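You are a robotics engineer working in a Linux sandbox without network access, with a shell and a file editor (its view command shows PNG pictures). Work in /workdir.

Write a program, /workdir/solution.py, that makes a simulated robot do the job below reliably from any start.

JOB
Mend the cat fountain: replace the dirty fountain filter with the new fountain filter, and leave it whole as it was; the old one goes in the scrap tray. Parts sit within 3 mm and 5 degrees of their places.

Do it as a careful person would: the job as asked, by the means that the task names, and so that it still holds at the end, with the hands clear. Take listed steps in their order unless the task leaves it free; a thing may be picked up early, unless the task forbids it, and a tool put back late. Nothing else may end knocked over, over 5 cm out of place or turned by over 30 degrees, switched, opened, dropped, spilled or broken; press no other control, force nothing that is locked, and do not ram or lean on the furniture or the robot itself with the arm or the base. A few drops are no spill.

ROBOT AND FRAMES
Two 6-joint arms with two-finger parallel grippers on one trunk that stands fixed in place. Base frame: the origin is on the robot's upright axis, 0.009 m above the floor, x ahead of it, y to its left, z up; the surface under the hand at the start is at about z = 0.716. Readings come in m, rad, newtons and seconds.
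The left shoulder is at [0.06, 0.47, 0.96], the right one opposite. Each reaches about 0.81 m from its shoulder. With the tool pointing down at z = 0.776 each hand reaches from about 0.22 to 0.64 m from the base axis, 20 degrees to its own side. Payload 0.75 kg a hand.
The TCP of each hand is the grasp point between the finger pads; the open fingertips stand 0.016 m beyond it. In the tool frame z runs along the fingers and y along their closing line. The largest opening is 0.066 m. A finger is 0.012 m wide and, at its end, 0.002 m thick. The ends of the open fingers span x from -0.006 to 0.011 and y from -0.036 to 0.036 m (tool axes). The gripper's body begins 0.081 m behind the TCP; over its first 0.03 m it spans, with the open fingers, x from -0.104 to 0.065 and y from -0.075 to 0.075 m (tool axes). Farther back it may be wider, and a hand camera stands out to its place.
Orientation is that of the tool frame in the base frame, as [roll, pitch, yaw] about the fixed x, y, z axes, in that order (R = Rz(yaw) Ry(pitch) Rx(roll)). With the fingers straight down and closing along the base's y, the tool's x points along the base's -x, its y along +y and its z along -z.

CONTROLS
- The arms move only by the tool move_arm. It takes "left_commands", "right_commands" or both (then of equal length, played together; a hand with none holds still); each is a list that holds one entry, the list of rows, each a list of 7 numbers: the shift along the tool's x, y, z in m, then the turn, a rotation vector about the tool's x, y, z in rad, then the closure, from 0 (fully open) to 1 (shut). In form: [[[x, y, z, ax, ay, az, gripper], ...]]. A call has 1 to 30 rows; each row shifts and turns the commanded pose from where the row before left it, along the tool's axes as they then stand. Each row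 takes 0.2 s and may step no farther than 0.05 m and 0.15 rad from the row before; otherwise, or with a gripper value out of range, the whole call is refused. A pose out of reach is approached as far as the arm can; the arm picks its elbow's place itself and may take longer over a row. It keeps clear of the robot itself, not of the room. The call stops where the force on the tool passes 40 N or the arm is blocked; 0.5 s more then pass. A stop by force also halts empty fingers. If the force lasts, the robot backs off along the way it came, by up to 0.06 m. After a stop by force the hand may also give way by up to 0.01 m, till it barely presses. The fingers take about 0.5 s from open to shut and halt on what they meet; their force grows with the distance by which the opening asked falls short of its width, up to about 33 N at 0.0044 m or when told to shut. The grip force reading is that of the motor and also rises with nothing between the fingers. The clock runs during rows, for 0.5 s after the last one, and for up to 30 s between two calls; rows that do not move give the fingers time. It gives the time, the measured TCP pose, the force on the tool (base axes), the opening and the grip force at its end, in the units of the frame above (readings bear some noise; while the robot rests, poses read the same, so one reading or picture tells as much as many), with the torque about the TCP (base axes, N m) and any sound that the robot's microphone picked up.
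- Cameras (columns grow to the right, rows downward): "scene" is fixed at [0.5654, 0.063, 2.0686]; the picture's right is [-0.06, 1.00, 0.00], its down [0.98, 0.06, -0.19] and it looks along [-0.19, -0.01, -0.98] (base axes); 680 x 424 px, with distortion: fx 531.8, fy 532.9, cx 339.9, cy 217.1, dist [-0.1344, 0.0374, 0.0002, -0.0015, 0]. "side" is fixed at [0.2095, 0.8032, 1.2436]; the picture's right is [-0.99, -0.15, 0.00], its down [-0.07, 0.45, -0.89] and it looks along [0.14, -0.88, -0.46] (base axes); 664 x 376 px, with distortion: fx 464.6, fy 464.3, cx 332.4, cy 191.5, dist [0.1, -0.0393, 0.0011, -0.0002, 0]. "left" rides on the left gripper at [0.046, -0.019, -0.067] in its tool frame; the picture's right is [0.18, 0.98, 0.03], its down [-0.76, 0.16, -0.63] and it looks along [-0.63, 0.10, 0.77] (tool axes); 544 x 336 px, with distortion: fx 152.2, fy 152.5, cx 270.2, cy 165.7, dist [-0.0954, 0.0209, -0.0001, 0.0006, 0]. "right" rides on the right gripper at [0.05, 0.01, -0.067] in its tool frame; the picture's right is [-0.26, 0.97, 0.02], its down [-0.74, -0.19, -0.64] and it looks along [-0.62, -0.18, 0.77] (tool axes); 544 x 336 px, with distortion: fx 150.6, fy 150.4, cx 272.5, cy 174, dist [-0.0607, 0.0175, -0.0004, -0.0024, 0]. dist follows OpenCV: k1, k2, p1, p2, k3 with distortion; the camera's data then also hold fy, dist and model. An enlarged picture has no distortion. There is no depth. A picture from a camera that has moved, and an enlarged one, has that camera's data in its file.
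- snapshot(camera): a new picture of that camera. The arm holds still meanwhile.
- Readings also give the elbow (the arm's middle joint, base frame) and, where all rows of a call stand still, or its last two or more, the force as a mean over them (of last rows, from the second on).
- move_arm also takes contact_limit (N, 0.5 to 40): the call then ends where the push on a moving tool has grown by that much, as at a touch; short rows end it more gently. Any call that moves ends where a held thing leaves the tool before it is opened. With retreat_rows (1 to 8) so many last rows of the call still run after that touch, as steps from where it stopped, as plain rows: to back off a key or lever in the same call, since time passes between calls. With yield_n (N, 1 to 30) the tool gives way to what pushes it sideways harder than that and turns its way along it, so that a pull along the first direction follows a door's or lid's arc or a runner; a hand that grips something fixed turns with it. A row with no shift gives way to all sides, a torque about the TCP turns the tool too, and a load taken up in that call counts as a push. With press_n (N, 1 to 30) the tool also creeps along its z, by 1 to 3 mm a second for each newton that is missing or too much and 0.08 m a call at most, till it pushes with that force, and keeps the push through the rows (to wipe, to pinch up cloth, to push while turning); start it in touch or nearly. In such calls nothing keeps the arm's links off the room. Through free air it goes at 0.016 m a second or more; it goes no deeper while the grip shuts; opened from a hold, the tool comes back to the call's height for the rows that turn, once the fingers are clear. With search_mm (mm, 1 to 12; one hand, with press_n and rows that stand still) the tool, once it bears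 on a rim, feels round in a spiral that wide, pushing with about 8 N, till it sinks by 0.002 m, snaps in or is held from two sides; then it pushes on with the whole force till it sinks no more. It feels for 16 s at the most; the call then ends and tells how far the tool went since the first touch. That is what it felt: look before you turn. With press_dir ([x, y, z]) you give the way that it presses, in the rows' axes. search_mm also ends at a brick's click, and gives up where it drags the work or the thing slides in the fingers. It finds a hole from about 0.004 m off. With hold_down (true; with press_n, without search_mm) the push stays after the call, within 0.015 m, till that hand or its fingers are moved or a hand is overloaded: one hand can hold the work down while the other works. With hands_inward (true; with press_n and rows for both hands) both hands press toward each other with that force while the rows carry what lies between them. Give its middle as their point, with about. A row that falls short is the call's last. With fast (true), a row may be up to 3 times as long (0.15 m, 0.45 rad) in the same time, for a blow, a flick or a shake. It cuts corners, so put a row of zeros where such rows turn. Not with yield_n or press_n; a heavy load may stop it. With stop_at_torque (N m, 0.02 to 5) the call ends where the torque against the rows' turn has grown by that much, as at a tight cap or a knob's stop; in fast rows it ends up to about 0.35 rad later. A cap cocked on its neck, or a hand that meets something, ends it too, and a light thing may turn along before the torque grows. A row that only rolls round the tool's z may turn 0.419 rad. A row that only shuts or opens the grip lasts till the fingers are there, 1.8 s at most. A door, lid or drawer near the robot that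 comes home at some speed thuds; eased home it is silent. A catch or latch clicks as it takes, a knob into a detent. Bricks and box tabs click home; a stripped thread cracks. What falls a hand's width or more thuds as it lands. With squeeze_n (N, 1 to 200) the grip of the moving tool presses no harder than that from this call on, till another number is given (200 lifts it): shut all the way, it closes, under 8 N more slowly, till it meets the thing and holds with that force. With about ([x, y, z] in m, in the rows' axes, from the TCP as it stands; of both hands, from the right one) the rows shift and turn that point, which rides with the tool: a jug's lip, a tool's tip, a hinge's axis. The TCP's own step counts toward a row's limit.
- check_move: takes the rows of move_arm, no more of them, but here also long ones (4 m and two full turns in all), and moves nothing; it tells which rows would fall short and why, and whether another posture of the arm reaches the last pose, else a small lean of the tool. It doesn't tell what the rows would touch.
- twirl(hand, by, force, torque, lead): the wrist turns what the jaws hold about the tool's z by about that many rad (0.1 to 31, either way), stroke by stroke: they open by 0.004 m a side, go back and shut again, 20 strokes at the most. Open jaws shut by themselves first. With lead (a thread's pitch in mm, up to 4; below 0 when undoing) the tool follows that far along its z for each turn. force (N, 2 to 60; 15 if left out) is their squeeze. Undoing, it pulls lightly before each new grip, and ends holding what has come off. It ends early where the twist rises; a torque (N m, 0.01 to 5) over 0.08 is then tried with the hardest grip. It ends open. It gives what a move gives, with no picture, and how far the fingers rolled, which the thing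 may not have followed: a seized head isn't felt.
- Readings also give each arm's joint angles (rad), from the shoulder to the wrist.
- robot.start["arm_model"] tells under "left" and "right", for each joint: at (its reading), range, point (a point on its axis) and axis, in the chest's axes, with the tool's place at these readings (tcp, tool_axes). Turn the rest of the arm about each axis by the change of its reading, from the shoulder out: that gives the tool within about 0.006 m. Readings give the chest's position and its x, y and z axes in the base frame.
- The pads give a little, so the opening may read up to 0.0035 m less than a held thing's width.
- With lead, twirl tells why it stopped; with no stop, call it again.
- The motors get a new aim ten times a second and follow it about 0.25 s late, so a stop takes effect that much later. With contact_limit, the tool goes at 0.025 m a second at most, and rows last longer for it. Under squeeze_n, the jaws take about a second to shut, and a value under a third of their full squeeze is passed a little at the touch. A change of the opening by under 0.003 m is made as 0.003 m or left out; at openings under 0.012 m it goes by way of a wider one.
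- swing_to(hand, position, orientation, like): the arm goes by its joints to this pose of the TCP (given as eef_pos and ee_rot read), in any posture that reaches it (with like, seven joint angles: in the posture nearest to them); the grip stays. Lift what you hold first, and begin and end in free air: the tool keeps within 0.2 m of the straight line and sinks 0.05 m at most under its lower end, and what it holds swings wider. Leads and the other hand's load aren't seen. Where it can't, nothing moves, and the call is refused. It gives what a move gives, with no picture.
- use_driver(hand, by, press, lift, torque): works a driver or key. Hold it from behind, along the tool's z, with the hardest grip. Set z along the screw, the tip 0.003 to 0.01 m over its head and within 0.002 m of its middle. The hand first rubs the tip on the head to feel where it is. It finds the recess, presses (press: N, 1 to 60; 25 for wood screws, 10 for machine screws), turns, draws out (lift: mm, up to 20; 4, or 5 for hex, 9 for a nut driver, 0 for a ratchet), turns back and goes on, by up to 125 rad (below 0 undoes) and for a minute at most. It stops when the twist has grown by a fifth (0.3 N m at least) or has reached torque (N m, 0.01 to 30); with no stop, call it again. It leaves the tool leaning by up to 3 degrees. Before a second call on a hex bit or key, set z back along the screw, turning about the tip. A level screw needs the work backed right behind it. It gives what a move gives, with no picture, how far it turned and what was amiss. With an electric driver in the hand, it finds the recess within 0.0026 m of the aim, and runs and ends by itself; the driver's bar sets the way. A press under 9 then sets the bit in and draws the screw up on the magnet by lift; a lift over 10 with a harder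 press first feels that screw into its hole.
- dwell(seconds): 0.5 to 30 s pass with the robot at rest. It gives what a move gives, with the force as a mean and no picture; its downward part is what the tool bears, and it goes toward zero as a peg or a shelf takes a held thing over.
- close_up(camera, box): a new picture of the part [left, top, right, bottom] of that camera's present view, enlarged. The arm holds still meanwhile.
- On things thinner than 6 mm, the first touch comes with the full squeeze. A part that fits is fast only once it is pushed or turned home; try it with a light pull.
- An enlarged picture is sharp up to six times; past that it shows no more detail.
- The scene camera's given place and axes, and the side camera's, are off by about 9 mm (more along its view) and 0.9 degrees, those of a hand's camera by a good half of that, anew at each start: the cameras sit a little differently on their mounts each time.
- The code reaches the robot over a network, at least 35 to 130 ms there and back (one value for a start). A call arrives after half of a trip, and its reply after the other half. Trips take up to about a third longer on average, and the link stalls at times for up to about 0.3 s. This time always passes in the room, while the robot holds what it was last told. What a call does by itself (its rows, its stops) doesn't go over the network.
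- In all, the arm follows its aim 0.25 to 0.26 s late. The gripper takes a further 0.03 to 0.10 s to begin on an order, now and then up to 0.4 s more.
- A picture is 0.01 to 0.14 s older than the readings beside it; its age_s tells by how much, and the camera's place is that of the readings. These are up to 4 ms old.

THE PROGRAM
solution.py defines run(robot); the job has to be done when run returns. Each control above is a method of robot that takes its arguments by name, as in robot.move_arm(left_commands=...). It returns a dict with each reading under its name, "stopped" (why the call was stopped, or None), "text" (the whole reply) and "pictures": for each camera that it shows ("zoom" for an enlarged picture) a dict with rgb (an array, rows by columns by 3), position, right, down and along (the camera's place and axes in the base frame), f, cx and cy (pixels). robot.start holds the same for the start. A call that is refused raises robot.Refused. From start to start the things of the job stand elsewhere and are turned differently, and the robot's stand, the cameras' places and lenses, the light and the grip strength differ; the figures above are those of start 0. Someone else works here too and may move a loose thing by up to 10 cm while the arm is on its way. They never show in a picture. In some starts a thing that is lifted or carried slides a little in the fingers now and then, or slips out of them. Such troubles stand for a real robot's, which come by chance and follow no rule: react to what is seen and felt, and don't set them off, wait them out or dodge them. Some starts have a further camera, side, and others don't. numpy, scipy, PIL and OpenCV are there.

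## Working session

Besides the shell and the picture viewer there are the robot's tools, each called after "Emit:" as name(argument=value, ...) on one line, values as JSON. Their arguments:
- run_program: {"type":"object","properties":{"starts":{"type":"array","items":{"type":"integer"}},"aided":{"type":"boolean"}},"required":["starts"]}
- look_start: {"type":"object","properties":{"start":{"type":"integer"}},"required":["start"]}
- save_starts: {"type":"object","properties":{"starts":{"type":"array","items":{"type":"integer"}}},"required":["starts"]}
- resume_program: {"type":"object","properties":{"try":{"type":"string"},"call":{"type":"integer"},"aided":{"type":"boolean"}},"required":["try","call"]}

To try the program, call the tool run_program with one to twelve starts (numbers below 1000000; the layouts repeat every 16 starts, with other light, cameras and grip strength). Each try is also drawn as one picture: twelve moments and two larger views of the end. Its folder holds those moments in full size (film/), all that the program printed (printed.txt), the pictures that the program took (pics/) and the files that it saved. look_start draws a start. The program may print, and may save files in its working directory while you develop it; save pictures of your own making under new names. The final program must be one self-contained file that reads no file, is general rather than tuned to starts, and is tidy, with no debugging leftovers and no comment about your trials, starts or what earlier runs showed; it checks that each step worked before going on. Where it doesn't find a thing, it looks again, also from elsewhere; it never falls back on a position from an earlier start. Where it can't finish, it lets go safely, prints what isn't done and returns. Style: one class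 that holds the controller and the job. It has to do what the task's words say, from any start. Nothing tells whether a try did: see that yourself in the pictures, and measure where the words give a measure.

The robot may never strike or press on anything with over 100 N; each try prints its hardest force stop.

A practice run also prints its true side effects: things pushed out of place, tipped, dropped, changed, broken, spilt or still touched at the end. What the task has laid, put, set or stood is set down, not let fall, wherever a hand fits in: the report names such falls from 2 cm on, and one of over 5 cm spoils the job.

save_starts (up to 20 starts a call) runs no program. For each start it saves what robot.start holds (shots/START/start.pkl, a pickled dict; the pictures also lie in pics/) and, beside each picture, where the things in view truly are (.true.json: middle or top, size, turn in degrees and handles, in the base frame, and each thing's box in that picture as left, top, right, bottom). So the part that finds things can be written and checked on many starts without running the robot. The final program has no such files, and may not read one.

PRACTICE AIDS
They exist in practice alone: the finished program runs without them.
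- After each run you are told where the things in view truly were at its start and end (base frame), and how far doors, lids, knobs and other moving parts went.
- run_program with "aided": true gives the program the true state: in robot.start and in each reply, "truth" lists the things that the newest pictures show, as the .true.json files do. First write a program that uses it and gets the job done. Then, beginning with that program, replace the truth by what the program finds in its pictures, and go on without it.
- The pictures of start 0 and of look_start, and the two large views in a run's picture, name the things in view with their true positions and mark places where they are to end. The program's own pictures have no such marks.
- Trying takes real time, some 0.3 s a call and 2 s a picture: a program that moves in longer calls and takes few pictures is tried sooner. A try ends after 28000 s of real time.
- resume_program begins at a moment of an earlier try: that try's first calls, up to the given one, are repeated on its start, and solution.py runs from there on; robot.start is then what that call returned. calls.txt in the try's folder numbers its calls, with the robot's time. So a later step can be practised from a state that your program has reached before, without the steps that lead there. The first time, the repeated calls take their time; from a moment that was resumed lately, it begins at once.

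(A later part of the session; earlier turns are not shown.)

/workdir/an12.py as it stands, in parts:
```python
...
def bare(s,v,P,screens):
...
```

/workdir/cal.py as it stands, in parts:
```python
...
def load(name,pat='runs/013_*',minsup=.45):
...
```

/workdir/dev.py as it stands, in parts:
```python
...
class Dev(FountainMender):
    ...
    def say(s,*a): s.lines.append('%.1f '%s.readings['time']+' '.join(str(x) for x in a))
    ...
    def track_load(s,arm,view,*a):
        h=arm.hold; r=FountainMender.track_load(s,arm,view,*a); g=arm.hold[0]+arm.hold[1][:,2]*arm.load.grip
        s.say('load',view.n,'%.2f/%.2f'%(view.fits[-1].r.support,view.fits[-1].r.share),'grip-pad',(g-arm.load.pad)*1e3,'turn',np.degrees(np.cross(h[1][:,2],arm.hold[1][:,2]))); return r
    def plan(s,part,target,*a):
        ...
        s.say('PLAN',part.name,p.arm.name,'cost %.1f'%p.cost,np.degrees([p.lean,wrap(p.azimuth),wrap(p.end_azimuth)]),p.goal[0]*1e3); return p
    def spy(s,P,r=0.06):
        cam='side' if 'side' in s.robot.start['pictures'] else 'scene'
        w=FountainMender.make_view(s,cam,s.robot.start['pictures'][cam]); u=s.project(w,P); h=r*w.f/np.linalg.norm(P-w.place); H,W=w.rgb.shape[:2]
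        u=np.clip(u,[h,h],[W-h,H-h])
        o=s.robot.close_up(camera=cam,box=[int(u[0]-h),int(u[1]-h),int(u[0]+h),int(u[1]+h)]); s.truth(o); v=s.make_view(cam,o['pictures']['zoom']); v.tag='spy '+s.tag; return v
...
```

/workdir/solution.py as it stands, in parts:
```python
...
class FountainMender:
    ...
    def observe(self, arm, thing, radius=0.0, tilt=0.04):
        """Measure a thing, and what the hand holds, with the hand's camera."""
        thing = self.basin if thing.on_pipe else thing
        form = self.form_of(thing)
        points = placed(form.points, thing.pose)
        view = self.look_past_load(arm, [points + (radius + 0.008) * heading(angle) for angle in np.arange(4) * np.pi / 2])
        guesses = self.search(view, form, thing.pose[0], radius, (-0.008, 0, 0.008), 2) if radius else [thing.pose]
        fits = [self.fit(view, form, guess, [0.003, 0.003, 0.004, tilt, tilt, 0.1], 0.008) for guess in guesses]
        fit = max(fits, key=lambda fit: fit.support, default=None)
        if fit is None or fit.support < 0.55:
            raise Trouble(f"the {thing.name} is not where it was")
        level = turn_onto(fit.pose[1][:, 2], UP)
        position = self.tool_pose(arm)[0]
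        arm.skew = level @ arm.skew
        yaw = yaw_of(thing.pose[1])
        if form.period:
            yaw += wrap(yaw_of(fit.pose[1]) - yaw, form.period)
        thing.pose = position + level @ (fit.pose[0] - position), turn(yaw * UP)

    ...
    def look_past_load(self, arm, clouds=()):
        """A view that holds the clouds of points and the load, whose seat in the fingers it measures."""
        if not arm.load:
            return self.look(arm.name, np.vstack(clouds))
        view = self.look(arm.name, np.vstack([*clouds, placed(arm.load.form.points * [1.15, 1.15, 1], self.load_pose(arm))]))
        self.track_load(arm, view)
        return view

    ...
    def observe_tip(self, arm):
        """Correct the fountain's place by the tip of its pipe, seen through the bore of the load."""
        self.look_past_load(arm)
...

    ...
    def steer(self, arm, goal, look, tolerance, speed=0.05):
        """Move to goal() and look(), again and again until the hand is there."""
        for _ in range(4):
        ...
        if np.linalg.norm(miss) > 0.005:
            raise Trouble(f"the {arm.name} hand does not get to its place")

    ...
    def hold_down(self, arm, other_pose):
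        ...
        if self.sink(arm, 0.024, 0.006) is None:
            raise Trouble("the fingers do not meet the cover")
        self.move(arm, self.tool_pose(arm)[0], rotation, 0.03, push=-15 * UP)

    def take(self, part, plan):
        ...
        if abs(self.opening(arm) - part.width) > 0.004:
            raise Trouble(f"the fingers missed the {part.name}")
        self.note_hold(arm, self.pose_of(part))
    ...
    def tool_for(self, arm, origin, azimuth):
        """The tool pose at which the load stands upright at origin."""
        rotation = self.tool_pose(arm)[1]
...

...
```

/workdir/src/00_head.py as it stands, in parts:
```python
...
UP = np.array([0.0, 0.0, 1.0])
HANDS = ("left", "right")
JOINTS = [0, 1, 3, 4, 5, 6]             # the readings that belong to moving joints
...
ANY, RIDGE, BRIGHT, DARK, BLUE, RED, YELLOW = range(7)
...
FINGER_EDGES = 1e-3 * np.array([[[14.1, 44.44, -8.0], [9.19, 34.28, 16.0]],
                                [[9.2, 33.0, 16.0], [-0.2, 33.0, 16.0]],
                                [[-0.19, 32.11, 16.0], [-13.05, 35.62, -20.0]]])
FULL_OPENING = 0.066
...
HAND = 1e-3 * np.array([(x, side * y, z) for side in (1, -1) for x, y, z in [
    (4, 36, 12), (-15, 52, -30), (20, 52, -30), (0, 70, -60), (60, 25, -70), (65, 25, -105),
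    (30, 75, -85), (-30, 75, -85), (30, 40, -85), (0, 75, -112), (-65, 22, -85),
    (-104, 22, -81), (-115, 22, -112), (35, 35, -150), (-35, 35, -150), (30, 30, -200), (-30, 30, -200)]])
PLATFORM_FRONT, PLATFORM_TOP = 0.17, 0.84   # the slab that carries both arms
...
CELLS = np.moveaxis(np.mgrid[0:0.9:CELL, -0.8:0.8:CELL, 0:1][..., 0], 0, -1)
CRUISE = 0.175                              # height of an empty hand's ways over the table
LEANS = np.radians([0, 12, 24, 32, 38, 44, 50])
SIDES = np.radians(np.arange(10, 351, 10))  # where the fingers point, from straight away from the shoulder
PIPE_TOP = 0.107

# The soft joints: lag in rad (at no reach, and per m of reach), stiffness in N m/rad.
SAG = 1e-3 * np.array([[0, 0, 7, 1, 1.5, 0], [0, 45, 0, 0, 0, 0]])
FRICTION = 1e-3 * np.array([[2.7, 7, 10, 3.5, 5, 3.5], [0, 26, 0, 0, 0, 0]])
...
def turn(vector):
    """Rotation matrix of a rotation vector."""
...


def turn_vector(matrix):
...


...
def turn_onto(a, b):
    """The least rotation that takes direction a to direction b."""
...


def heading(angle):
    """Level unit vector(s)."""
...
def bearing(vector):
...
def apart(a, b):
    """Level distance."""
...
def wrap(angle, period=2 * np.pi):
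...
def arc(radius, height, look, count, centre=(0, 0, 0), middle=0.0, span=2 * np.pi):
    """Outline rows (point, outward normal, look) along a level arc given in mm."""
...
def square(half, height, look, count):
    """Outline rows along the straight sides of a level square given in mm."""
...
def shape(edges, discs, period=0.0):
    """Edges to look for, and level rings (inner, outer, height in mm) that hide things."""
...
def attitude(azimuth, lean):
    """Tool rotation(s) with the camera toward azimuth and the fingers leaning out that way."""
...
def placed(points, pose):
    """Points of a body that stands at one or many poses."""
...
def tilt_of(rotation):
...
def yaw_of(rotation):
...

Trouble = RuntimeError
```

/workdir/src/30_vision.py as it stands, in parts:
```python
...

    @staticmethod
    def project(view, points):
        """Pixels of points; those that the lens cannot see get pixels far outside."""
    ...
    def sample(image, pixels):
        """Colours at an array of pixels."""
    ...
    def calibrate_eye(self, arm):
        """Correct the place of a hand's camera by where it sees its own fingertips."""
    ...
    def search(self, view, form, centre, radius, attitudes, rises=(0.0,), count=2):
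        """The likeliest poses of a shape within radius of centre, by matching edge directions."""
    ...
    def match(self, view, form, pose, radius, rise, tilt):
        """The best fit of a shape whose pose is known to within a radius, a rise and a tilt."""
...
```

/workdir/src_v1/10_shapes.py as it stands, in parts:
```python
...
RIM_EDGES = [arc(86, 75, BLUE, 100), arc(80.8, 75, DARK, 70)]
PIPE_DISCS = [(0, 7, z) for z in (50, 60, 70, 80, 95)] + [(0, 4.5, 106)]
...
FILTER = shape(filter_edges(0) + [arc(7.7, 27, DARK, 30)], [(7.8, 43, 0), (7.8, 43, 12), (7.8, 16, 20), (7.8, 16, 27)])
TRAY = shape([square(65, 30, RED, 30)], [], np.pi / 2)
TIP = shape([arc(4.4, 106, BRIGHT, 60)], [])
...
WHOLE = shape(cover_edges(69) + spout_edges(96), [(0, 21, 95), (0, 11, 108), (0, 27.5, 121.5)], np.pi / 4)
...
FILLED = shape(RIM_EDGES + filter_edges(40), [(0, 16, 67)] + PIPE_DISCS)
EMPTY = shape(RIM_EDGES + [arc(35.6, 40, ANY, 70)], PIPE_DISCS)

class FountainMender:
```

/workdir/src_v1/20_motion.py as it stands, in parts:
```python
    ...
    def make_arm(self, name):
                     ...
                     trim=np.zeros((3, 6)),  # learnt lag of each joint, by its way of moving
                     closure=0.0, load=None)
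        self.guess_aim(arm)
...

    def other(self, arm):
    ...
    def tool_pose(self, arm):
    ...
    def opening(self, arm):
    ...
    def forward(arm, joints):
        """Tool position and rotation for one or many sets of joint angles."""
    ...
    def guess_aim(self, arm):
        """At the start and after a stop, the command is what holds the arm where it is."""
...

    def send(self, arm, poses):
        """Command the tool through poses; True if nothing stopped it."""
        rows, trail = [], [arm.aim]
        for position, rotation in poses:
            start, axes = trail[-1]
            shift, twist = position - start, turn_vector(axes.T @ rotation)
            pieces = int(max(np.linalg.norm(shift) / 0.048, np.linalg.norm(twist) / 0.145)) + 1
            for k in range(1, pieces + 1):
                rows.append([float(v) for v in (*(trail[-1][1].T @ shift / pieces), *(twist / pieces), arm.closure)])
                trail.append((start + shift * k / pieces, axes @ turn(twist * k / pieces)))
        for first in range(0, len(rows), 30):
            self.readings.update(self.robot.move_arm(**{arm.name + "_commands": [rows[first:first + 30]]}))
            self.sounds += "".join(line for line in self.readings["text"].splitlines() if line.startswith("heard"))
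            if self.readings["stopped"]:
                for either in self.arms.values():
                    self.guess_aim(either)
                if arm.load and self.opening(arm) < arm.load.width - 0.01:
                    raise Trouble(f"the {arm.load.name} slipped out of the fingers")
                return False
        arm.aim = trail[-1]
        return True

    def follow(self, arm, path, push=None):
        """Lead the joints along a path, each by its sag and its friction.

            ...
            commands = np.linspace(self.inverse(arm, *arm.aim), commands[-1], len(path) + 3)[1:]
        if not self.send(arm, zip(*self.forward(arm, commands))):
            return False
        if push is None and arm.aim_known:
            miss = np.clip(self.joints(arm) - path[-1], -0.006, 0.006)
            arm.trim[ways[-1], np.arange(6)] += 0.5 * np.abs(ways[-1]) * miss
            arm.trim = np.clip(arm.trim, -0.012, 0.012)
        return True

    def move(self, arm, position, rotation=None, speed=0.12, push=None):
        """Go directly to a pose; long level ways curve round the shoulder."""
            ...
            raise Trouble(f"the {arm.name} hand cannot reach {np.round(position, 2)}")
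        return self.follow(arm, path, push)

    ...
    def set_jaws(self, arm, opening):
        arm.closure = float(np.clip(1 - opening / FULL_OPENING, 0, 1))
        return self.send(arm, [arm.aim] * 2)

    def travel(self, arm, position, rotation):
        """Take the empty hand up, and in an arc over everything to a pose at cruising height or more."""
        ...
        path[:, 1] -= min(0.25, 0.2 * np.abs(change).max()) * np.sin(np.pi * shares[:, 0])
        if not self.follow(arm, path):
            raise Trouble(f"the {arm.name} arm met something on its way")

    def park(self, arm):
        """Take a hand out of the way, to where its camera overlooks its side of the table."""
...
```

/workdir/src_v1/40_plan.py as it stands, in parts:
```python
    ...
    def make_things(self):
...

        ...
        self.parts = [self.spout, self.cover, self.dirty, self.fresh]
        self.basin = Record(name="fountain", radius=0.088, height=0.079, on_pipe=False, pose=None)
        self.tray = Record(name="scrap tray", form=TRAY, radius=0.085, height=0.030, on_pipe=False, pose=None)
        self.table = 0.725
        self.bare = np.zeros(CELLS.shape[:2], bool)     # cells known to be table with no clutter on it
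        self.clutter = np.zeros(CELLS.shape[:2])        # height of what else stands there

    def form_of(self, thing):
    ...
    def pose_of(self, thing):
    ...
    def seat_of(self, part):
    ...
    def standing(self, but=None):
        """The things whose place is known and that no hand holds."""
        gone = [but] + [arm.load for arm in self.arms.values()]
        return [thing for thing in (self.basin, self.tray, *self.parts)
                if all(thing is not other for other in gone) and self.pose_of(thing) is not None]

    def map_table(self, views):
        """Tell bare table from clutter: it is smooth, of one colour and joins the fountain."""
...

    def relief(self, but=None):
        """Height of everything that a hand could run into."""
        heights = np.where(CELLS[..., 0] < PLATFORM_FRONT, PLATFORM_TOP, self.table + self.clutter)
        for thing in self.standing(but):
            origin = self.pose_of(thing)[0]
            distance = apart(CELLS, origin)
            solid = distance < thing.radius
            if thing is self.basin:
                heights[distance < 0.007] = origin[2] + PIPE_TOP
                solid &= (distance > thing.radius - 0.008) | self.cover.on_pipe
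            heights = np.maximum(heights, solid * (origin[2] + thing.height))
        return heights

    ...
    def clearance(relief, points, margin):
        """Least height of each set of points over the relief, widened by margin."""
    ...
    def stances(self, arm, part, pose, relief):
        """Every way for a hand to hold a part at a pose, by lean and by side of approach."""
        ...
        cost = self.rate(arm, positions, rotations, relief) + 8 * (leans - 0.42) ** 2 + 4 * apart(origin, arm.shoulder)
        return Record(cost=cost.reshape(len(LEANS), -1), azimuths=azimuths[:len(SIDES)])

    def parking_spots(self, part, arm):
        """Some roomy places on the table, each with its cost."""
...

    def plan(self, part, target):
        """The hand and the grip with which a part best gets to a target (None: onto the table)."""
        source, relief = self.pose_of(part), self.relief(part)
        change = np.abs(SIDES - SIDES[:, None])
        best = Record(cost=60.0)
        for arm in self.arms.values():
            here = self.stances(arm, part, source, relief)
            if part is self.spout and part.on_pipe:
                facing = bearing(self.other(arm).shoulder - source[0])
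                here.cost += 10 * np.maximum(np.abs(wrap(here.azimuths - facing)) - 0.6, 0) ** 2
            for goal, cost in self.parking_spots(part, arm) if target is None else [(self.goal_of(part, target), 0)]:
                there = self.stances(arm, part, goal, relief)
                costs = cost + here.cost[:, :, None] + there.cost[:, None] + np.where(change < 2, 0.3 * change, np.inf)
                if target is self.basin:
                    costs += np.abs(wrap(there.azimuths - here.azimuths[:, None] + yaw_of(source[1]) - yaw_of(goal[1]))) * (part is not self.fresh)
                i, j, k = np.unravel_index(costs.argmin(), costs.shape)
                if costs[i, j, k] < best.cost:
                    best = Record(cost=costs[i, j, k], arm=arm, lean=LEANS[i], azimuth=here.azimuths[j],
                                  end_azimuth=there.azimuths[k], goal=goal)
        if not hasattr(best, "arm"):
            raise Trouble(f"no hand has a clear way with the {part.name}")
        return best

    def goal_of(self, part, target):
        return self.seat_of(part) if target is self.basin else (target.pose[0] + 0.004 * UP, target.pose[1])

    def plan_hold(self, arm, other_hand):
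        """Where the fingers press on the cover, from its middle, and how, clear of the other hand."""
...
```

```bash
cd /workdir && python3 - <<'EOF'
def rep(p,a,b):
    s=open(p).read(); assert s.count(a)==1,(p,a,s.count(a)); open(p,'w').write(s.replace(a,b))
def between(p,a,b,new):
    s=open(p).read(); i=s.index(a); j=s.index(b,i) if b else len(s); open(p,'w').write(s[:i]+new+s[j:])
H,S,M,V,P='src/00_head.py','src/10_shapes.py','src/20_motion.py','src/30_vision.py','src/40_plan.py'
rep(H,'\n\nTrouble = RuntimeError\n','')
rep(H,'HANDS = (','AROUND = np.array([[1, 0, 0], [0, 1, 0], [-1, 0, 0], [0, -1, 0]])\nHANDS = (')
rep(S,'TRAY = shape([square(65, 30, RED, 30)], [], np.pi / 2)','TRAY = shape([square(65, 30, RED, 30)], [(60, 85, 30)], np.pi / 2)')
rep(S,'EMPTY = shape(RIM_EDGES + [arc(35.6, 40, ANY, 70)], PIPE_DISCS)','''EMPTY = shape(RIM_EDGES + [arc(35.6, 40, ANY, 70)], [(80, 88, 75), (0, 36, 40)] + PIPE_DISCS)

# The ways in which a part may lie after a fall.
TILTS = [turn(0.3 * ring * heading(angle)) for ring, count in enumerate((1, 8, 14, 18))
         for angle in np.arange(count) * 2 * np.pi / count]''')
between(M,'    def send(self','    def follow(self','''    def send(self, arm, poses):
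        """Command the tool through poses."""
        rows, trail = [], [arm.aim]
        for position, rotation in poses:
            start, axes = trail[-1]
            shift, twist = position - start, turn_vector(axes.T @ rotation)
            pieces = int(max(np.linalg.norm(shift) / 0.048, np.linalg.norm(twist) / 0.145)) + 1
            for k in range(1, pieces + 1):
                rows.append([float(v) for v in (*(trail[-1][1].T @ shift / pieces), *(twist / pieces), arm.closure)])
                trail.append((start + shift * k / pieces, axes @ turn(twist * k / pieces)))
        for first in range(0, len(rows), 30):
            self.readings.update(self.robot.move_arm(**{arm.name + "_commands": [rows[first:first + 30]]}))
            self.sounds += "".join(line for line in self.readings["text"].splitlines() if line.startswith("heard"))
            arm.aim, trouble = trail[min(first + 30, len(rows))], self.readings["stopped"]
            if trouble:
                for either in self.arms.values():
                    self.guess_aim(either)
            if arm.load and self.opening(arm) < 0.018:
                trouble = f"the {arm.load.name} slipped out of the fingers"
                self.unload(arm)
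            if trouble:
                raise RuntimeError(trouble)

''')
rep(M,'''        if not self.send(arm, zip(*self.forward(arm, commands))):
            return False
''','''        self.send(arm, zip(*self.forward(arm, commands)))
''')
rep(M,'''            arm.trim = np.clip(arm.trim, -0.012, 0.012)
        return True
''','''            arm.trim = np.clip(arm.trim, -0.012, 0.012)
''')
rep(M,'        return self.follow(arm, path, push)','        self.follow(arm, path, push)')
rep(M,'        return self.send(arm, [arm.aim] * 2)','        self.send(arm, [arm.aim] * 2)')
rep(M,'''        if not self.follow(arm, path):
            raise Trouble(f"the {arm.name} arm met something on its way")
''','''        self.follow(arm, path)
''')
between(P,'    def relief(self','    @staticmethod\n    def clearance','''    def relief(self, but=None):
        """Height of everything that a hand could run into."""
        heights = np.where(CELLS[..., 0] < PLATFORM_FRONT, PLATFORM_TOP, self.table + self.clutter)
        for thing in self.standing(but):
            origin = self.pose_of(thing)[0]
            distance = apart(CELLS, origin)
            for inner, outer, height in thing.form.discs:
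                heights = np.maximum(heights, ((distance >= inner) & (distance < outer)) * (origin[2] + height))
        return heights

''')
rep(P,'self.basin = Record(name="fountain", radius','self.basin = Record(name="fountain", form=EMPTY, radius')
rep(P,'''        return Record(cost=cost.reshape(len(LEANS), -1), azimuths=azimuths[:len(SIDES)])''',
'''        tips = placed(FINGER_EDGES[1] * [[1, 1, 1], [1, -1, 1]], (positions, rotations))
        cost += 2000 * np.maximum(0.002 - self.clearance(relief, tips, 0), 0)
        if arm.load and pose is part.pose:
            likeness = np.sum(rotations * self.tool_pose(arm)[1], axis=(1, 2))
            cost = np.where(likeness == likeness.max(), 0, np.inf)
        return Record(cost=cost.reshape(len(LEANS), -1), azimuths=azimuths[:len(SIDES)])''')
between(P,'    def plan(self','    def goal_of','''    def plan(self, part, target):
        """The hand and the grip with which a part best gets to a target (None: onto the table)."""
        source, relief = self.pose_of(part), self.relief(part)
        change = np.abs(SIDES - SIDES[:, None])
        best = Record(cost=60.0, arm=None)
        for arm in [arm for arm in self.arms.values() if arm.load] or self.arms.values():
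            here = self.stances(arm, part, source, relief)
            if part is self.spout and part.on_pipe:
                facing = bearing(self.other(arm).shoulder - source[0])
                here.cost += 10 * np.maximum(np.abs(wrap(here.azimuths - facing)) - 0.6, 0) ** 2
            for goal, cost in [(self.goal_of(part, target), 0)] if target else self.parking_spots(part, arm):
                there = self.stances(arm, part, goal, relief)
                twist = wrap(there.azimuths - here.azimuths[:, None] + yaw_of(source[1]) - yaw_of(goal[1]))
                twist *= target is self.basin and part is not self.fresh
                costs = here.cost[:, :, None] + there.cost[:, None] + np.where(change < 2, 0.3 * change, np.inf)
                costs += cost + np.abs(twist)
                i, j, k = np.unravel_index(costs.argmin(), costs.shape)
                if costs[i, j, k] < best.cost:
                    best = Record(cost=costs[i, j, k], arm=arm, lean=LEANS[i], azimuth=here.azimuths[j], goal=goal,
                                  end_azimuth=there.azimuths[k] - np.clip(twist[j, k], -0.1, 0.1))
        if not best.arm:
            raise RuntimeError(f"no hand has a clear way with the {part.name}")
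        return best

''')
for p in (M,V,P):
    s=open(p).read(); open(p,'w').write(s.replace('Trouble(','RuntimeError('))
EOF
cat > src/50_job.py <<'EOF'

    # ------------------------------------------------------------------ finding the things

    def lookouts(self, thing):
        """Ever new views in which to seek a thing, each with the middle and the radius of the search."""
        self.park_both()
        if thing.pose:
            centre = np.r_[thing.pose[0][:2], self.table]
            yield self.look("scene", centre + (0.14 + thing.radius) * AROUND), centre, 0.14
        yield self.look("scene"), np.array([0.42, 0, self.table]), 0.55
        for arm in self.arms.values():
            for side in (0.25, 0.05):
                centre = arm.mirror * [0.42, -side, self.table]
                azimuth = bearing(arm.shoulder - centre)
                self.travel(arm, centre + 0.1 * heading(azimuth) + 0.25 * UP, attitude(azimuth, 0))
                yield self.look(arm.name), centre, 0.22
            self.park(arm)

    def find(self, thing):
        """Seek a thing from above, then from the hands.  A part that was seen before may have tumbled."""
        form = self.form_of(thing)
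        tumbled = thing.pose and any(thing is part for part in self.parts)
        attitudes, rises, tilt = (TILTS, (0, 0.07), 0.1) if tumbled else (TILTS[:1], (0,), 0.02)
        for view, centre, radius in self.lookouts(thing):
            for guess in self.search(view, form, centre, radius, attitudes, rises, 3):
                near = self.look(view.camera, placed(form.points * [1.6, 1.6, 1], guess))
                fit = self.match(near, form, guess, 0.025, 0.03, tilt)
                if fit.support > 0.6 and fit.share > 0.4 and self.has_its_colour(near, thing, fit.pose):
                    return self.note_place(thing, view.place, *fit.pose)
        if not thing.pose:
            raise RuntimeError(f"the {thing.name} is nowhere to be seen")

    def has_its_colour(self, view, thing, pose):
        """The two filters have one shape, but the dirty one is brown."""
        if thing.form is not FILTER:
            return True
        pixels = self.project(view, placed(FILTER.points * [0.8, 0.8, 1], pose))
        red, _, blue = np.median(self.sample(view.rgb, pixels), axis=0)
        return (blue < 0.8 * red) == (thing is self.dirty)

    def note_place(self, thing, camera, origin, rotation):
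        """Take a pose seen from afar for what it nearly is: upright, on the table or on the pipe."""
        if not self.basin.pose:
            self.table = origin[2]
        if tilt_of(rotation) < UPRIGHT:
            rotation = self.upright(thing, rotation)
            if origin[2] < self.table + 0.02:
                origin = origin + (origin - camera) * (self.table - origin[2]) / (origin - camera)[2]
            elif hasattr(thing, "seat"):
                thing.on_pipe = np.linalg.norm((origin - self.seat_of(thing)[0]) * [1, 1, 0.5]) < 0.014
        thing.pose = origin, rotation

    def upright(self, thing, rotation):
        """The upright attitude nearest to a thing's last one that looks like rotation."""
        yaw, period = yaw_of(thing.pose[1]) if thing.pose else 0.0, self.form_of(thing).period
        return turn(UP * (yaw + wrap(yaw_of(rotation) - yaw, period) if period else yaw))

    def survey(self, stray=None):
        """Find all things anew, first a part that may have gone astray, and map the table."""
        if stray:
            stray.pose, stray.on_pipe = self.pose_of(stray), False
            self.find(stray)
        for thing in self.things:
            if thing is not stray and not thing.on_pipe:
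                self.find(thing)
        self.park_both()
        views = [self.look(camera) for camera in ("scene", *HANDS)]
        self.map_table(views)
        if not self.scene_shift.any():
            self.calibrate_scene()
            views[0].place += self.scene_shift
            self.map_table(views)

    def calibrate_scene(self):
        """Correct the scene camera's place by where a hand's camera sees the fountain."""
        plan, origin = self.plan(self.spout, None), self.basin.pose[0]
        self.hover(plan.arm, *self.grip_pose(self.spout, self.seat_of(self.spout), plan.azimuth, plan.lean))
        self.observe(plan.arm, self.basin, 0.06)
        self.scene_shift, self.table = self.basin.pose[0] - origin, self.basin.pose[0][2]
        for thing in (self.fresh, self.tray):
            thing.pose = thing.pose[0] + self.scene_shift, thing.pose[1]

    def observe(self, arm, thing, radius=0.0, tilt=0.04, support=0.55):
        """Measure a thing, and what the hand holds, with the hand's camera.

        An upright thing also tells by how much the hand truly leans."""
        thing = self.basin if thing.on_pipe else thing
        form = self.form_of(thing)
        view = self.look_past_load(arm, placed(form.points, thing.pose) + (radius + 0.008) * AROUND[:, None])
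        fit = self.match(view, form, thing.pose, radius, max(0.008, 0.4 * radius), tilt)
        if fit.support < support:
            raise RuntimeError(f"the {thing.name} is not seen as it should be")
        origin, rotation = fit.pose
        level = turn_onto(rotation[:, 2], UP)
        if tilt_of(thing.pose[1]) < UPRIGHT and tilt_of(level @ arm.skew) < 0.17:
            position = self.tool_pose(arm)[0]
            arm.skew = level @ arm.skew
            origin, rotation = position + level @ (origin - position), self.upright(thing, rotation)
        thing.pose = origin, rotation

    def load_pose(self, arm):
        position, rotation = self.tool_pose(arm)
        return position + rotation @ arm.hold[0], rotation @ arm.hold[1]

    def note_hold(self, arm, pose):
        position, rotation = self.tool_pose(arm)
        arm.hold = rotation.T @ (pose[0] - position), rotation.T @ pose[1]

    def unload(self, arm):
        arm.load.pose, arm.load = self.load_pose(arm), None

    def look_past_load(self, arm, clouds=()):
        """A view that holds the clouds of points and the load, whose seat in the fingers it measures."""
        if not arm.load:
            return self.look(arm.name, np.vstack(clouds))
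        outline = placed(arm.load.form.points * [1.15, 1.15, 1], self.load_pose(arm))
        view = self.look(arm.name, np.vstack([*clouds, outline]))
        self.track_load(arm, view)
        return view

    def track_load(self, arm, view):
        """Follow the load where it slides or swings between the fingers."""
        form, pose = arm.load.form, self.load_pose(arm)
        fit = self.fit(view, form, pose, [0.002] * 3 + [0.05, 0.05, 0.05 if form.period else 0.001], 0.006)
        if fit.support < 0.75:
            grip = pose[0] + arm.load.grip * pose[1][:, 2]
            swings = [turn(angle * self.tool_pose(arm)[1][:, 1]) for angle in (0, -0.2, 0.2, -0.4, 0.4)]
            fits = [self.match(view, form, (grip + swing @ (pose[0] - grip), swing @ pose[1]), 0.01, 0.005, 0.06)
                    for swing in swings]
            fit = max(fit, *fits, key=lambda fit: fit.support)
        if fit.support > 0.5:
            self.note_hold(arm, fit.pose)
        view.screens.append((form, self.load_pose(arm)))

    def observe_tip(self, arm):
        """Correct the fountain's place by the tip of its pipe, seen through the bore of the load."""
        self.look_past_load(arm)
        form, pose = arm.load.form, self.load_pose(arm)
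        view = self.look(arm.name, placed(form.points[apart(form.points, (0, 0)) < 0.022], pose))
        view.screens.append((form, pose))
        fits = [self.fit(view, TIP, (guess, np.eye(3)), [0.0015, 0.0015, 0.0003] + [0.001] * 3, 0.003)
                for guess in self.basin.pose[0] + 0.002 * AROUND]
        fit = max(fits, key=lambda fit: fit.support * fit.share)
        if fit.support > 0.6 and fit.share > 0.4:
            self.basin.pose = fit.pose[0], self.basin.pose[1]

    # ------------------------------------------------------------------ handling parts

    @staticmethod
    def grip_pose(part, pose, azimuth, lean):
        origin, axis = pose[0], pose[1][:, 2]
        rotation = turn_onto(UP, axis) @ attitude(azimuth, lean)
        return origin + part.grip * axis - rotation @ part.pad, rotation

    def tool_for(self, arm, origin, azimuth):
        """The tool pose at which the load stands upright at origin."""
        rotation = self.tool_pose(arm)[1]
        rotation = turn_onto(rotation @ arm.hold[1][:, 2], UP) @ rotation
        rotation = turn((azimuth - bearing(np.cross(UP, rotation[:, 1]))) * UP) @ rotation
        return origin - rotation @ arm.hold[0], rotation

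    def hover(self, arm, position, rotation):
        self.travel(arm, np.r_[position[:2], self.table + CRUISE], rotation)

    def steer(self, arm, goal, look, tolerance, speed=0.05):
        """Move to goal() and look(), again and again until the hand is there."""
        for _ in range(5):
            self.move(arm, *goal(), speed)
            look()
            miss = self.tool_pose(arm)[0] - goal()[0]
            if np.linalg.norm(miss * [1, 1, 0.7]) < tolerance:
                return
        if np.linalg.norm(miss) > 0.005:
            raise RuntimeError(f"the {arm.name} hand does not get to its place")

    def sink(self, arm, depth, step=0.004):
        """Lower the hand in steps; True as soon as it meets something."""
        position, rotation = self.tool_pose(arm)
        for down in np.arange(1, round(depth / step) + 1) * step:
            self.move(arm, position - down * UP, rotation, 0.03, push=np.zeros(3))
            if self.tool_pose(arm)[0][2] > position[2] - down + 0.004:
                return True
        return False

    def hold_down(self, arm, other_pose):
        """Press the fountain onto the table with the fingertips."""
        offset, rotation = self.plan_hold(arm, placed(HAND, other_pose))
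        seen = self.basin.pose
        self.set_jaws(arm, 0.05)
        self.hover(arm, self.basin.pose[0] + 1.8 * offset, rotation)
        self.observe(arm, self.basin, 0.025)
        for height in (0.03, 0.008):
            self.move(arm, self.basin.pose[0] + offset + (self.basin.height + height) * UP, rotation, 0.06)
            self.observe(arm, self.basin)
        if not self.sink(arm, 0.024, 0.006):
            raise RuntimeError("the fingers do not meet the cover")
        self.move(arm, self.tool_pose(arm)[0], rotation, 0.03, push=-15 * UP)
        arm.pressing, self.basin.pose = True, seen

    def let_up(self, arm):
        position, rotation = self.tool_pose(arm)
        arm.pressing = False
        self.move(arm, position, rotation, push=-3 * UP)
        self.move(arm, position + 0.03 * UP - 0.05 * rotation[:, 2], rotation, 0.06)

    def pull_off(self, arm):
        """Pull ever harder on the spout until it is free of the pipe."""
        position, rotation = self.tool_pose(arm)
        self.sounds = ""
        for force in (4, 7, 10, 13, 16, 20, 24, 28):
            self.move(arm, position, rotation, push=force * UP)
            if "pop" in self.sounds or self.tool_pose(arm)[0][2] > position[2] + 0.008:
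                break
        if "pop" not in self.sounds:
            view = self.look(arm.name, placed(WHOLE.points, self.basin.pose))
            cover, spout = (self.match(view, part.form, self.seat_of(part), 0.01, 0.01, 0.04).pose[0][2] - part.seat
                            for part in (self.cover, self.spout))
            if spout < cover + 0.004:
                self.move(arm, position, rotation, push=UP)
                raise RuntimeError("the spout does not come off")
        arm.load, self.spout.on_pipe = self.spout, False
        self.move(arm, position + 0.03 * UP, rotation, 0.05)

    def take(self, part, plan):
        arm, helper = plan.arm, self.other(plan.arm)
        tight = part is self.spout and part.on_pipe

        def goal(height=0.0):
            pose = self.pose_of(part)
            position, rotation = self.grip_pose(part, pose, plan.azimuth, plan.lean)
            return position + height * pose[1][:, 2], rotation

        self.hover(arm, *goal())
        self.observe(arm, part, 0.03)
        if tight:
            self.hold_down(helper, goal())
        self.steer(arm, lambda: goal(0.03), lambda: self.observe(arm, part, 0.015), 0.008, 0.08)
        self.steer(arm, goal, lambda: self.observe(arm, part), 0.0018)
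        self.set_jaws(arm, 0)
        if abs(self.opening(arm) - part.width) > 0.004:
            raise RuntimeError(f"the fingers missed the {part.name}")
        self.note_hold(arm, self.pose_of(part))
        arm.hold[0][1] -= arm.hold[0][1] + part.grip * arm.hold[1][1, 2]
        if tight:
            self.pull_off(arm)
            self.let_up(helper)
            self.park(helper)
        arm.load, part.on_pipe = part, False

    def carry(self, arm, plan):
        """Lift the load higher than the pipe and take it, upright, over its goal."""
        height = self.table + PIPE_TOP + 0.02
        origin, rotation = self.load_pose(arm)
        lift = height + arm.load.radius * np.sin(tilt_of(rotation)) - origin[2]
        self.move(arm, self.tool_pose(arm)[0] + lift * UP, None, 0.05)
        self.look_past_load(arm)
        self.move(arm, *self.tool_for(arm, np.r_[plan.goal[0][:2], height], plan.end_azimuth))
        self.look_past_load(arm)

    def release(self, arm):
        self.move(arm, self.tool_pose(arm)[0] - 0.001 * UP, None, push=np.zeros(3))
        self.set_jaws(arm, FULL_OPENING)
        self.move(arm, self.tool_pose(arm)[0] + 0.04 * UP, None, 0.05)

    def set_down(self, arm, plan):
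        """Stand the load on the table or in the tray."""
        part, place = arm.load, plan.goal[0]
        self.move(arm, *self.tool_for(arm, place + 0.045 * UP, plan.end_azimuth), 0.08)
        self.look_past_load(arm)
        self.move(arm, *self.tool_for(arm, place + 0.036 * UP, plan.end_azimuth), 0.04)
        landed = self.sink(arm, 0.024, 0.008) or self.sink(arm, 0.036)
        self.say('LANDED', (self.load_pose(arm)[0] - place) * 1e3)  # DEV
        if not landed or self.load_pose(arm)[0][2] > place[2] + 0.015:
            self.bare[apart(CELLS, place) < part.radius] = False
            raise RuntimeError(f"the place for the {part.name} is not free")
        self.unload(arm)
        self.release(arm)
        self.observe(arm, part, 0.01)
        if tilt_of(part.pose[1]) > UPRIGHT:
            raise RuntimeError(f"the {part.name} does not stand level")

    def thread(self, arm, plan):
        """Lower the load over the pipe; True if it gets down to its seat."""
        part = arm.load
        mouth = PIPE_TOP - (0.006 if part is self.cover else 0.0)

        def goal(height):
            return self.tool_for(arm, self.basin.pose[0] + height * UP, plan.end_azimuth)

        def look():
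            if part is self.cover:
                self.observe_tip(arm)
            else:
                self.observe(arm, self.basin, tilt=0.03 if part is self.spout else 0.005)

        def gap():
            return self.load_pose(arm)[0][2] - self.seat_of(part)[0][2]

        self.steer(arm, lambda: goal(mouth + 0.005), look, 0.0007 if part is self.spout else 0.0015)
        if part is not self.spout:
            self.steer(arm, lambda: goal(mouth - 0.006), lambda: self.observe_tip(arm), 0.0007, 0.03)
        if not self.sink(arm, 0.016):
            self.sink(arm, gap() - 0.008, 0.008) or self.sink(arm, 0.028)
        self.say('HEIGHT', (self.load_pose(arm)[0] - self.seat_of(part)[0]) * 1e3)  # DEV
        return abs(gap()) < 0.007

    def put_on(self, arm, plan):
        """Put the load on the pipe, press it home if it is the spout, and see that it sits."""
        part, self.sounds = arm.load, ""
        if not any(self.thread(arm, plan) or "snap" in self.sounds for _ in range(4)):
            raise RuntimeError(f"the {part.name} does not go onto the pipe")
        self.unload(arm)
        part.on_pipe = True
        if part is self.spout:
            position, rotation = self.tool_pose(arm)
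            for force in (5, 10, 15, 20, 25):
                if "snap" not in self.sounds:
                    self.move(arm, position, rotation, push=-force * UP)
            self.move(arm, self.tool_pose(arm)[0], rotation, push=-2 * UP)
        self.release(arm)
        self.observe(arm, self.basin, 0.01, support=0.7)
        if part is self.spout and "snap" not in self.sounds:
            raise RuntimeError("the spout did not snap home")

    def transfer(self, part, target):
        """Take a part to the fountain, to the tray, or (None) to a free place on the table."""
        plan = self.plan(part, target)
        arm = plan.arm
        self.park(self.other(arm))
        self.set_jaws(arm, FULL_OPENING)
        if target:  # the load will hide it, so it is measured with the empty hand
            self.hover(arm, *self.grip_pose(part, plan.goal, plan.end_azimuth, plan.lean))
            self.observe(arm, target, 0.03)
            plan.goal = self.goal_of(part, target)
        skew = arm.skew
        self.take(part, plan)
        if target:
            arm.skew = skew
        self.carry(arm, plan)
        (self.put_on if target is self.basin else self.set_down)(arm, plan)
        if target is self.tray:
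            self.observe(arm, self.tray, 0.02)
            if np.abs((part.pose[0] - self.tray.pose[0]) @ self.tray.pose[1]).max() > 0.022:
                raise RuntimeError("the dirty filter is not in the tray")

    # ------------------------------------------------------------------ the job

    def let_go(self):
        """Set down what is still held, and take both hands away."""
        for arm in sorted(self.arms.values(), key=lambda arm: (bool(arm.load), not arm.pressing)):
            if arm.pressing:
                self.let_up(arm)
            if arm.load:
                arm.load.pose = self.load_pose(arm)
                plan = self.plan(arm.load, None)
                self.carry(arm, plan)
                self.set_down(arm, plan)
            self.set_jaws(arm, FULL_OPENING)
            self.park(arm)

    def prepare(self, again):
        if again:
            self.let_go()
        for arm in self.arms.values():
            self.calibrate_eye(arm)
        self.survey()

    def step(self, part, target, again):
        """One step of the job; after a mishap, from wherever the things have got to."""
        if again:
            self.let_go()
            self.survey(part)
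            origin, rotation = part.pose
            if target and not part.on_pipe and (tilt_of(rotation) > UPRIGHT or origin[2] > self.table + 0.015):
                self.transfer(part, None)
        self.transfer(part, target)

    def succeeds(self, action, *arguments):
        try:
            action(*arguments)
            return True
        except (RuntimeError, self.robot.Refused) as mishap:
            print(f"Mishap: {mishap}.")
            self.say('MISHAP', mishap)  # DEV
            return False

    def mend(self):
        steps = [("find the things", self.prepare),
                 ("take off the spout", self.step, self.spout, None),
                 ("take off the cover", self.step, self.cover, None),
                 ("put the dirty filter in the tray", self.step, self.dirty, self.tray),
                 ("put in the new filter", self.step, self.fresh, self.basin),
                 ("put the cover back", self.step, self.cover, self.basin),
                 ("put the spout back", self.step, self.spout, self.basin)]
        while steps and any(self.succeeds(*steps[0][1:], attempt > 0) for attempt in range(ATTEMPTS)):
            del steps[0]
        if not any(self.succeeds(self.let_go) for _ in range(ATTEMPTS)):
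            steps.append(("take the hands away",))
        print("Not done: " + ", ".join(step[0] for step in steps) + "." if steps else "The fountain is mended.")
EOF
python3 - <<'EOF'
def rep(p,a,b):
    s=open(p).read(); assert s.count(a)==1,(p,a,s.count(a)); open(p,'w').write(s.replace(a,b))
H,S,M,V,P='src/00_head.py','src/10_shapes.py','src/20_motion.py','src/30_vision.py','src/40_plan.py'
rep(H,'PIPE_TOP = 0.107\n','PIPE_TOP = 0.107\nUPRIGHT = 0.12                              # a thing that seems to lean by less stands level\nATTEMPTS = 6                                # for each step of the job\n')
rep(M,'closure=0.0, load=None)','closure=0.0, load=None, pressing=False)')
open(M,'a').write('''
    def park_both(self):
        for arm in self.arms.values():
            self.park(arm)
''')
rep(P,'        self.table = 0.725\n','        self.things = [self.basin, self.tray, *self.parts]\n        self.table = 0.725\n')
rep(P,'''        return [thing for thing in (self.basin, self.tray, *self.parts)
                if all(thing is not other for other in gone) and self.pose_of(thing) is not None]''','''        return [thing for thing in self.things if all(thing is not other for other in gone)]''')
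rep(P,'The things whose place is known and that no hand holds.','The things that no hand holds.')
rep('dev.py',"s.say('load',view.n,'%.2f/%.2f'%(view.fits[-1].r.support,view.fits[-1].r.share)","n=len(view.fits); view.fits=sorted(view.fits,key=lambda f:f.r.support)[-1:]; s.say('load',view.n,'%.2f/%.2f'%(view.fits[-1].r.support,view.fits[-1].r.share),'WIDE'*(n>1)")
rep('dev.py',"    def spy(s","""    def find(s,thing):
        n=len(s.views); s.tag='find '+thing.name; r=FountainMender.find(s,thing)
        s.say('FIND',thing.name,'views',n,len(s.views)-1,'%.2f'%max([f.r.support for f in s.views[-1].fits]+[0]),thing.pose[0]*1e3,'tilt %.0f'%np.degrees(tilt_of(thing.pose[1])),thing.on_pipe); return r
    def spy(s""")
EOF
cat > ed.py <<'EOF'
def rep(p,a,b):
    s=open(p).read(); assert s.count(a)==1,(p,a,s.count(a)); open(p,'w').write(s.replace(a,b))
def between(p,a,b,new):
    s=open(p).read(); i=s.index(a); j=s.index(b,i) if b else len(s); open(p,'w').write(s[:i]+new+s[j:])
H,S,M,V,P,J='src/00_head.py','src/10_shapes.py','src/20_motion.py','src/30_vision.py','src/40_plan.py','src/50_job.py'
EOF
cat src/*.py dev.py e9.py > solution.py && python3 -m pyflakes solution.py 2>&1 | head; python3 -c "import solution"; cat an13.py | head -30
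```

```text
python3.13: No module named pyflakes
from off import *
import time,sys
ims=[]
for d in sorted(glob.glob('runs/01[01]_start*'))[int(sys.argv[1]):int(sys.argv[2])]:
    V=pickle.load(open(d+'/views.pkl','rb')); T,st=pickle.load(open(d+'/T.pkl','rb')); s=FountainMender(Record(start=st))
    for v in V: v.rgb=v.rgb.astype(np.float32)
    v=[v for v in V if v.camera=='scene'][0]; C=[];Q=[]
    for n,f in(('basin',WHOLE),('new f',FILTER),('scrap tray',TRAY)):
        t=[x for k,x in T.items() if n in k][0]; C.append(np.r_[t['centre'][:2],t['foot_top_z'][0]]); Q.append(s.search(v,f,C[-1],.05,count=1)[0])
    sh=C[0]-Q[0][0]; v.place+=sh; s.table=C[0][2]
    for t,q in zip((s.basin,s.fresh,s.tray),Q): t.pose=(q[0]+sh,q[1])
    s.map_table([v]+[[v for v in V if v.camera==h][-1] for h in HANDS])
    H=s.relief()-s.table; im=np.dstack([H*1200,H*1200+s.bare*70,H*1200]).clip(0,255).astype(np.uint8); out=d[14:].rjust(2); t0=time.time()
    for part,tg,col in((s.spout,None,(0,255,255)),(s.cover,None,(255,100,0)),(s.dirty,s.tray,(0,0,255)),(s.fresh,s.basin,(255,0,255)),(s.cover,s.basin,None),(s.spout,s.basin,None)):
        try: p=s.plan(part,tg)
        except Trouble as e: out+=' | FAIL'; continue
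        a=p.arm; o=s.pose_of(part)[0]
        out+=' | %s %4.1f l%2d %4d>%4d'%(a.name[0],p.cost,np.degrees(p.lean)+.1,np.degrees(wrap(p.azimuth-bearing(o-a.shoulder))).round(),np.degrees(wrap(p.end_azimuth-bearing(p.goal[0]-a.shoulder))).round())
        if part is s.spout:
            R=attitude(p.azimuth,p.lean); b=[x for x in s.arms.values() if x is not a][0]
            s.plan_hold(b,placed(HAND,(o+part.grip*UP-R@part.pad,R))); out+=' hold %4.1f gap %d %s'%(s.dbg[0],s.dbg[1]*1e3,s.dbg[2].round())
        part.pose=(p.goal[0],turn((p.end_azimuth-p.azimuth)*UP)@s.pose_of(part)[1]); part.on_pipe=tg is s.basin
        if col: cv2.circle(im,tuple(((p.goal[0]-CELLS[0,0])/CELL).astype(int)[1::-1].tolist()),int(part.radius/CELL),col,1)
    print(out,'%.1f'%(time.time()-t0))
    im=im[::-1,::-1].copy(); cv2.putText(im,d[14:],(4,14),0,.45,(0,255,255),1); ims.append(im)
sheet(ims,5,(320,180))
```

Emit:
run_program(starts=[0,1,2,5,6,8], aided=true)

```text
start 0: the program ran to its end; ended at 1081 s after 892 calls; force stops 3, the hardest at 41 N; side effects: none; picture: runs/015_start0/film.png
truly, at the start (base frame, m): cat fountain basin middle [0.408, 0.036, 0.77], turned -103.0 degrees; new fountain filter middle [0.35, 0.242, 0.73], turned 140.0 degrees; fountain cover middle [0.408, 0.036, 0.798], turned -103.0 degrees; flower spout middle [0.408, 0.036, 0.828], turned -103.0 degrees; scrap top [0.475, -0.134, 0.72], turned -85.0 degrees; scrap tray middle [0.475, -0.134, 0.731], turned -85.0 degrees; leaflet middle [0.645, 0.035, 0.812], turned -95.0 degrees
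truly, at the end (base frame, m): cat fountain basin middle [0.4, 0.046, 0.77], turned -106.0 degrees; new fountain filter middle [0.4, 0.046, 0.77], turned 128.0 degrees; fountain cover middle [0.401, 0.046, 0.803], turned -95.0 degrees; flower spout middle [0.4, 0.047, 0.832], turned -105.0 degrees; dirty fountain filter middle [0.465, -0.131, 0.734], turned -110.0 degrees; scrap top [0.474, -0.133, 0.72], turned -85.0 degrees
Mishap: the left hand does not get to its place.
Mishap: the new filter is not seen as it should be.
Mishap: the spout did not snap home.
Mishap: stopped in row 4 (left hand): the force on the tool passed its limit at 40 N (the readings are from after the stop); the commanded pose is now the measured one.
Mishap: stopped in row 4 (left hand): the force on the tool passed its limit at 41 N (the readings are from after the stop); the commanded pose is now the measured one.
Mishap: stopped in row 4 (left hand): the force on the tool passed its limit at 40 N (the readings are from after the stop); the commanded pose is now the measured one.
Mishap: the spout did not snap home.
Mishap: the spout did not snap home.
Not done: put the spout back.

start 1: the program ran to its end; ended at 571 s after 600 calls; force stops 0; side effects: none; picture: runs/015_start1/film.png
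truly, at the start (base frame, m): cat fountain basin middle [0.435, -0.15, 0.775], turned -90.0 degrees; new fountain filter middle [0.464, 0.003, 0.735], turned 97.0 degrees; fountain cover middle [0.435, -0.15, 0.804], turned -90.0 degrees; flower spout middle [0.435, -0.15, 0.833], turned -90.0 degrees; scrap top [0.356, -0.328, 0.725], turned -95.0 degrees; scrap tray middle [0.356, -0.328, 0.736], turned -95.0 degrees; leaflet middle [0.646, -0.291, 0.817], turned -87.0 degrees; nose cone middle [0.534, 0.346, 0.731], turned -94.0 degrees
truly, at the end (base frame, m): cat fountain basin middle [0.441, -0.147, 0.775], turned -90.0 degrees; new fountain filter middle [0.441, -0.148, 0.775], turned 75.0 degrees; fountain cover middle [0.44, -0.146, 0.804], turned -91.0 degrees; flower spout middle [0.441, -0.147, 0.833], turned -87.0 degrees; dirty fountain filter middle [0.351, -0.33, 0.739], turned -99.0 degrees; scrap top [0.356, -0.328, 0.725], turned -95.0 degrees; scrap tray middle [0.356, -0.328, 0.736], turned -95.0 degrees
Mishap: the cover does not go onto the pipe.
Mishap: the cover does not go onto the pipe.
Mishap: the right hand does not get to its place.
The fountain is mended.

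start 2: the program ran to its end; ended at 359 s after 280 calls; force stops 0; side effects: none; picture: runs/015_start2/film.png
truly, at the start (base frame, m): cat fountain basin middle [0.389, 0.027, 0.781], turned -72.0 degrees; new fountain filter middle [0.312, 0.219, 0.741], turned 85.0 degrees; fountain cover middle [0.389, 0.027, 0.81], turned -72.0 degrees; flower spout middle [0.389, 0.027, 0.839], turned -72.0 degrees; scrap top [0.465, -0.217, 0.732], turned -102.0 degrees; scrap tray middle [0.465, -0.217, 0.743], turned -102.0 degrees; leaflet middle [0.599, 0.042, 0.823], turned -77.0 degrees
truly, at the end (base frame, m): cat fountain basin middle [0.39, 0.027, 0.781], turned -73.0 degrees; new fountain filter middle [0.389, 0.027, 0.781], turned 81.0 degrees; fountain cover middle [0.389, 0.027, 0.81], turned -76.0 degrees; flower spout middle [0.39, 0.027, 0.839], turned -73.0 degrees; dirty fountain filter middle [0.464, -0.219, 0.745], turned -94.0 degrees; scrap top [0.465, -0.218, 0.732], turned -102.0 degrees; nose cone middle [0.542, 0.526, 0.737], turned -85.0 degrees
The fountain is mended.

start 5: the program ran to its end; ended at 653 s after 607 calls; force stops 1, the hardest at 40 N; side effects: none; picture: runs/015_start5/film.png
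truly, at the start (base frame, m): cat fountain basin middle [0.355, -0.015, 0.774], turned -110.0 degrees; new fountain filter middle [0.372, 0.199, 0.734], turned 22.0 degrees; fountain cover middle [0.355, -0.015, 0.802], turned -110.0 degrees; flower spout middle [0.355, -0.015, 0.832], turned -110.0 degrees; scrap top [0.408, -0.198, 0.724], turned -107.0 degrees; leaflet middle [0.596, 0.077, 0.816], turned -89.0 degrees; scrap tray middle [0.408, -0.198, 0.735], turned -107.0 degrees
truly, at the end (base frame, m): cat fountain basin middle [0.354, -0.009, 0.774], turned -109.0 degrees; new fountain filter middle [0.353, -0.009, 0.774], turned 0.0 degrees; fountain cover middle [0.354, -0.009, 0.802], turned -103.0 degrees; flower spout middle [0.354, -0.009, 0.832], turned -128.0 degrees; dirty fountain filter middle [0.41, -0.202, 0.738], turned -91.0 degrees; scrap top [0.408, -0.198, 0.724], turned -107.0 degrees; nose cone middle [0.496, 0.442, 0.73], turned -120.0 degrees
Mishap: the cover does not go onto the pipe.
Mishap: the left hand does not get to its place.
Mishap: stopped in row 1 (left hand): the force on the tool passed its limit at 40 N (the readings are from after the stop); the commanded pose is now the measured one.
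The fountain is mended.

start 6: the program ran to its end; ended at 366 s after 345 calls; force stops 0; side effects: none; picture: runs/015_start6/film.png
truly, at the start (base frame, m): cat fountain basin middle [0.377, 0.204, 0.784], turned -74.0 degrees; new fountain filter middle [0.363, 0.378, 0.744], turned -143.0 degrees; fountain cover middle [0.377, 0.204, 0.813], turned -74.0 degrees; flower spout middle [0.377, 0.204, 0.842], turned -74.0 degrees; scrap top [0.447, 0.008, 0.735], turned -88.0 degrees; scrap tray middle [0.447, 0.008, 0.746], turned -88.0 degrees; leaflet middle [0.632, 0.331, 0.827], turned -51.0 degrees
truly, at the end (base frame, m): cat fountain basin middle [0.378, 0.202, 0.784], turned -74.0 degrees; new fountain filter middle [0.377, 0.202, 0.784], turned 178.0 degrees; fountain cover middle [0.378, 0.202, 0.813], turned -70.0 degrees; flower spout middle [0.378, 0.202, 0.842], turned -75.0 degrees; dirty fountain filter middle [0.452, 0.005, 0.748], turned -91.0 degrees; scrap top [0.447, 0.008, 0.735], turned -88.0 degrees; nose cone middle [0.344, 0.676, 0.74], turned -29.0 degrees
Mishap: the new filter is not seen as it should be.
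The fountain is mended.

start 8: the program ran to its end; ended at 346 s after 255 calls; force stops 0; side effects: none; picture: runs/015_start8/film.png
truly, at the start (base frame, m): cat fountain basin middle [0.409, -0.024, 0.784], turned -52.0 degrees; new fountain filter middle [0.314, 0.212, 0.744], turned -32.0 degrees; fountain cover middle [0.409, -0.024, 0.813], turned -52.0 degrees; flower spout middle [0.409, -0.024, 0.842], turned -52.0 degrees; scrap top [0.491, -0.197, 0.735], turned -70.0 degrees; scrap tray middle [0.491, -0.197, 0.746], turned -70.0 degrees; leaflet middle [0.728, 0.027, 0.827], turned -96.0 degrees; nose cone middle [0.491, 0.439, 0.74], turned -50.0 degrees
truly, at the end (base frame, m): cat fountain basin middle [0.41, -0.025, 0.784], turned -52.0 degrees; new fountain filter middle [0.411, -0.026, 0.784], turned -13.0 degrees; fountain cover middle [0.41, -0.024, 0.813], turned -50.0 degrees; flower spout middle [0.41, -0.025, 0.842], turned -52.0 degrees; dirty fountain filter middle [0.488, -0.198, 0.748], turned -69.0 degrees; scrap top [0.491, -0.197, 0.735], turned -70.0 degrees; three-vaned rotor middle [0.495, 0.597, 0.747], turned -140.0 degrees; nose cone middle [0.491, 0.439, 0.74], turned -50.0 degrees
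The fountain is mended.
```

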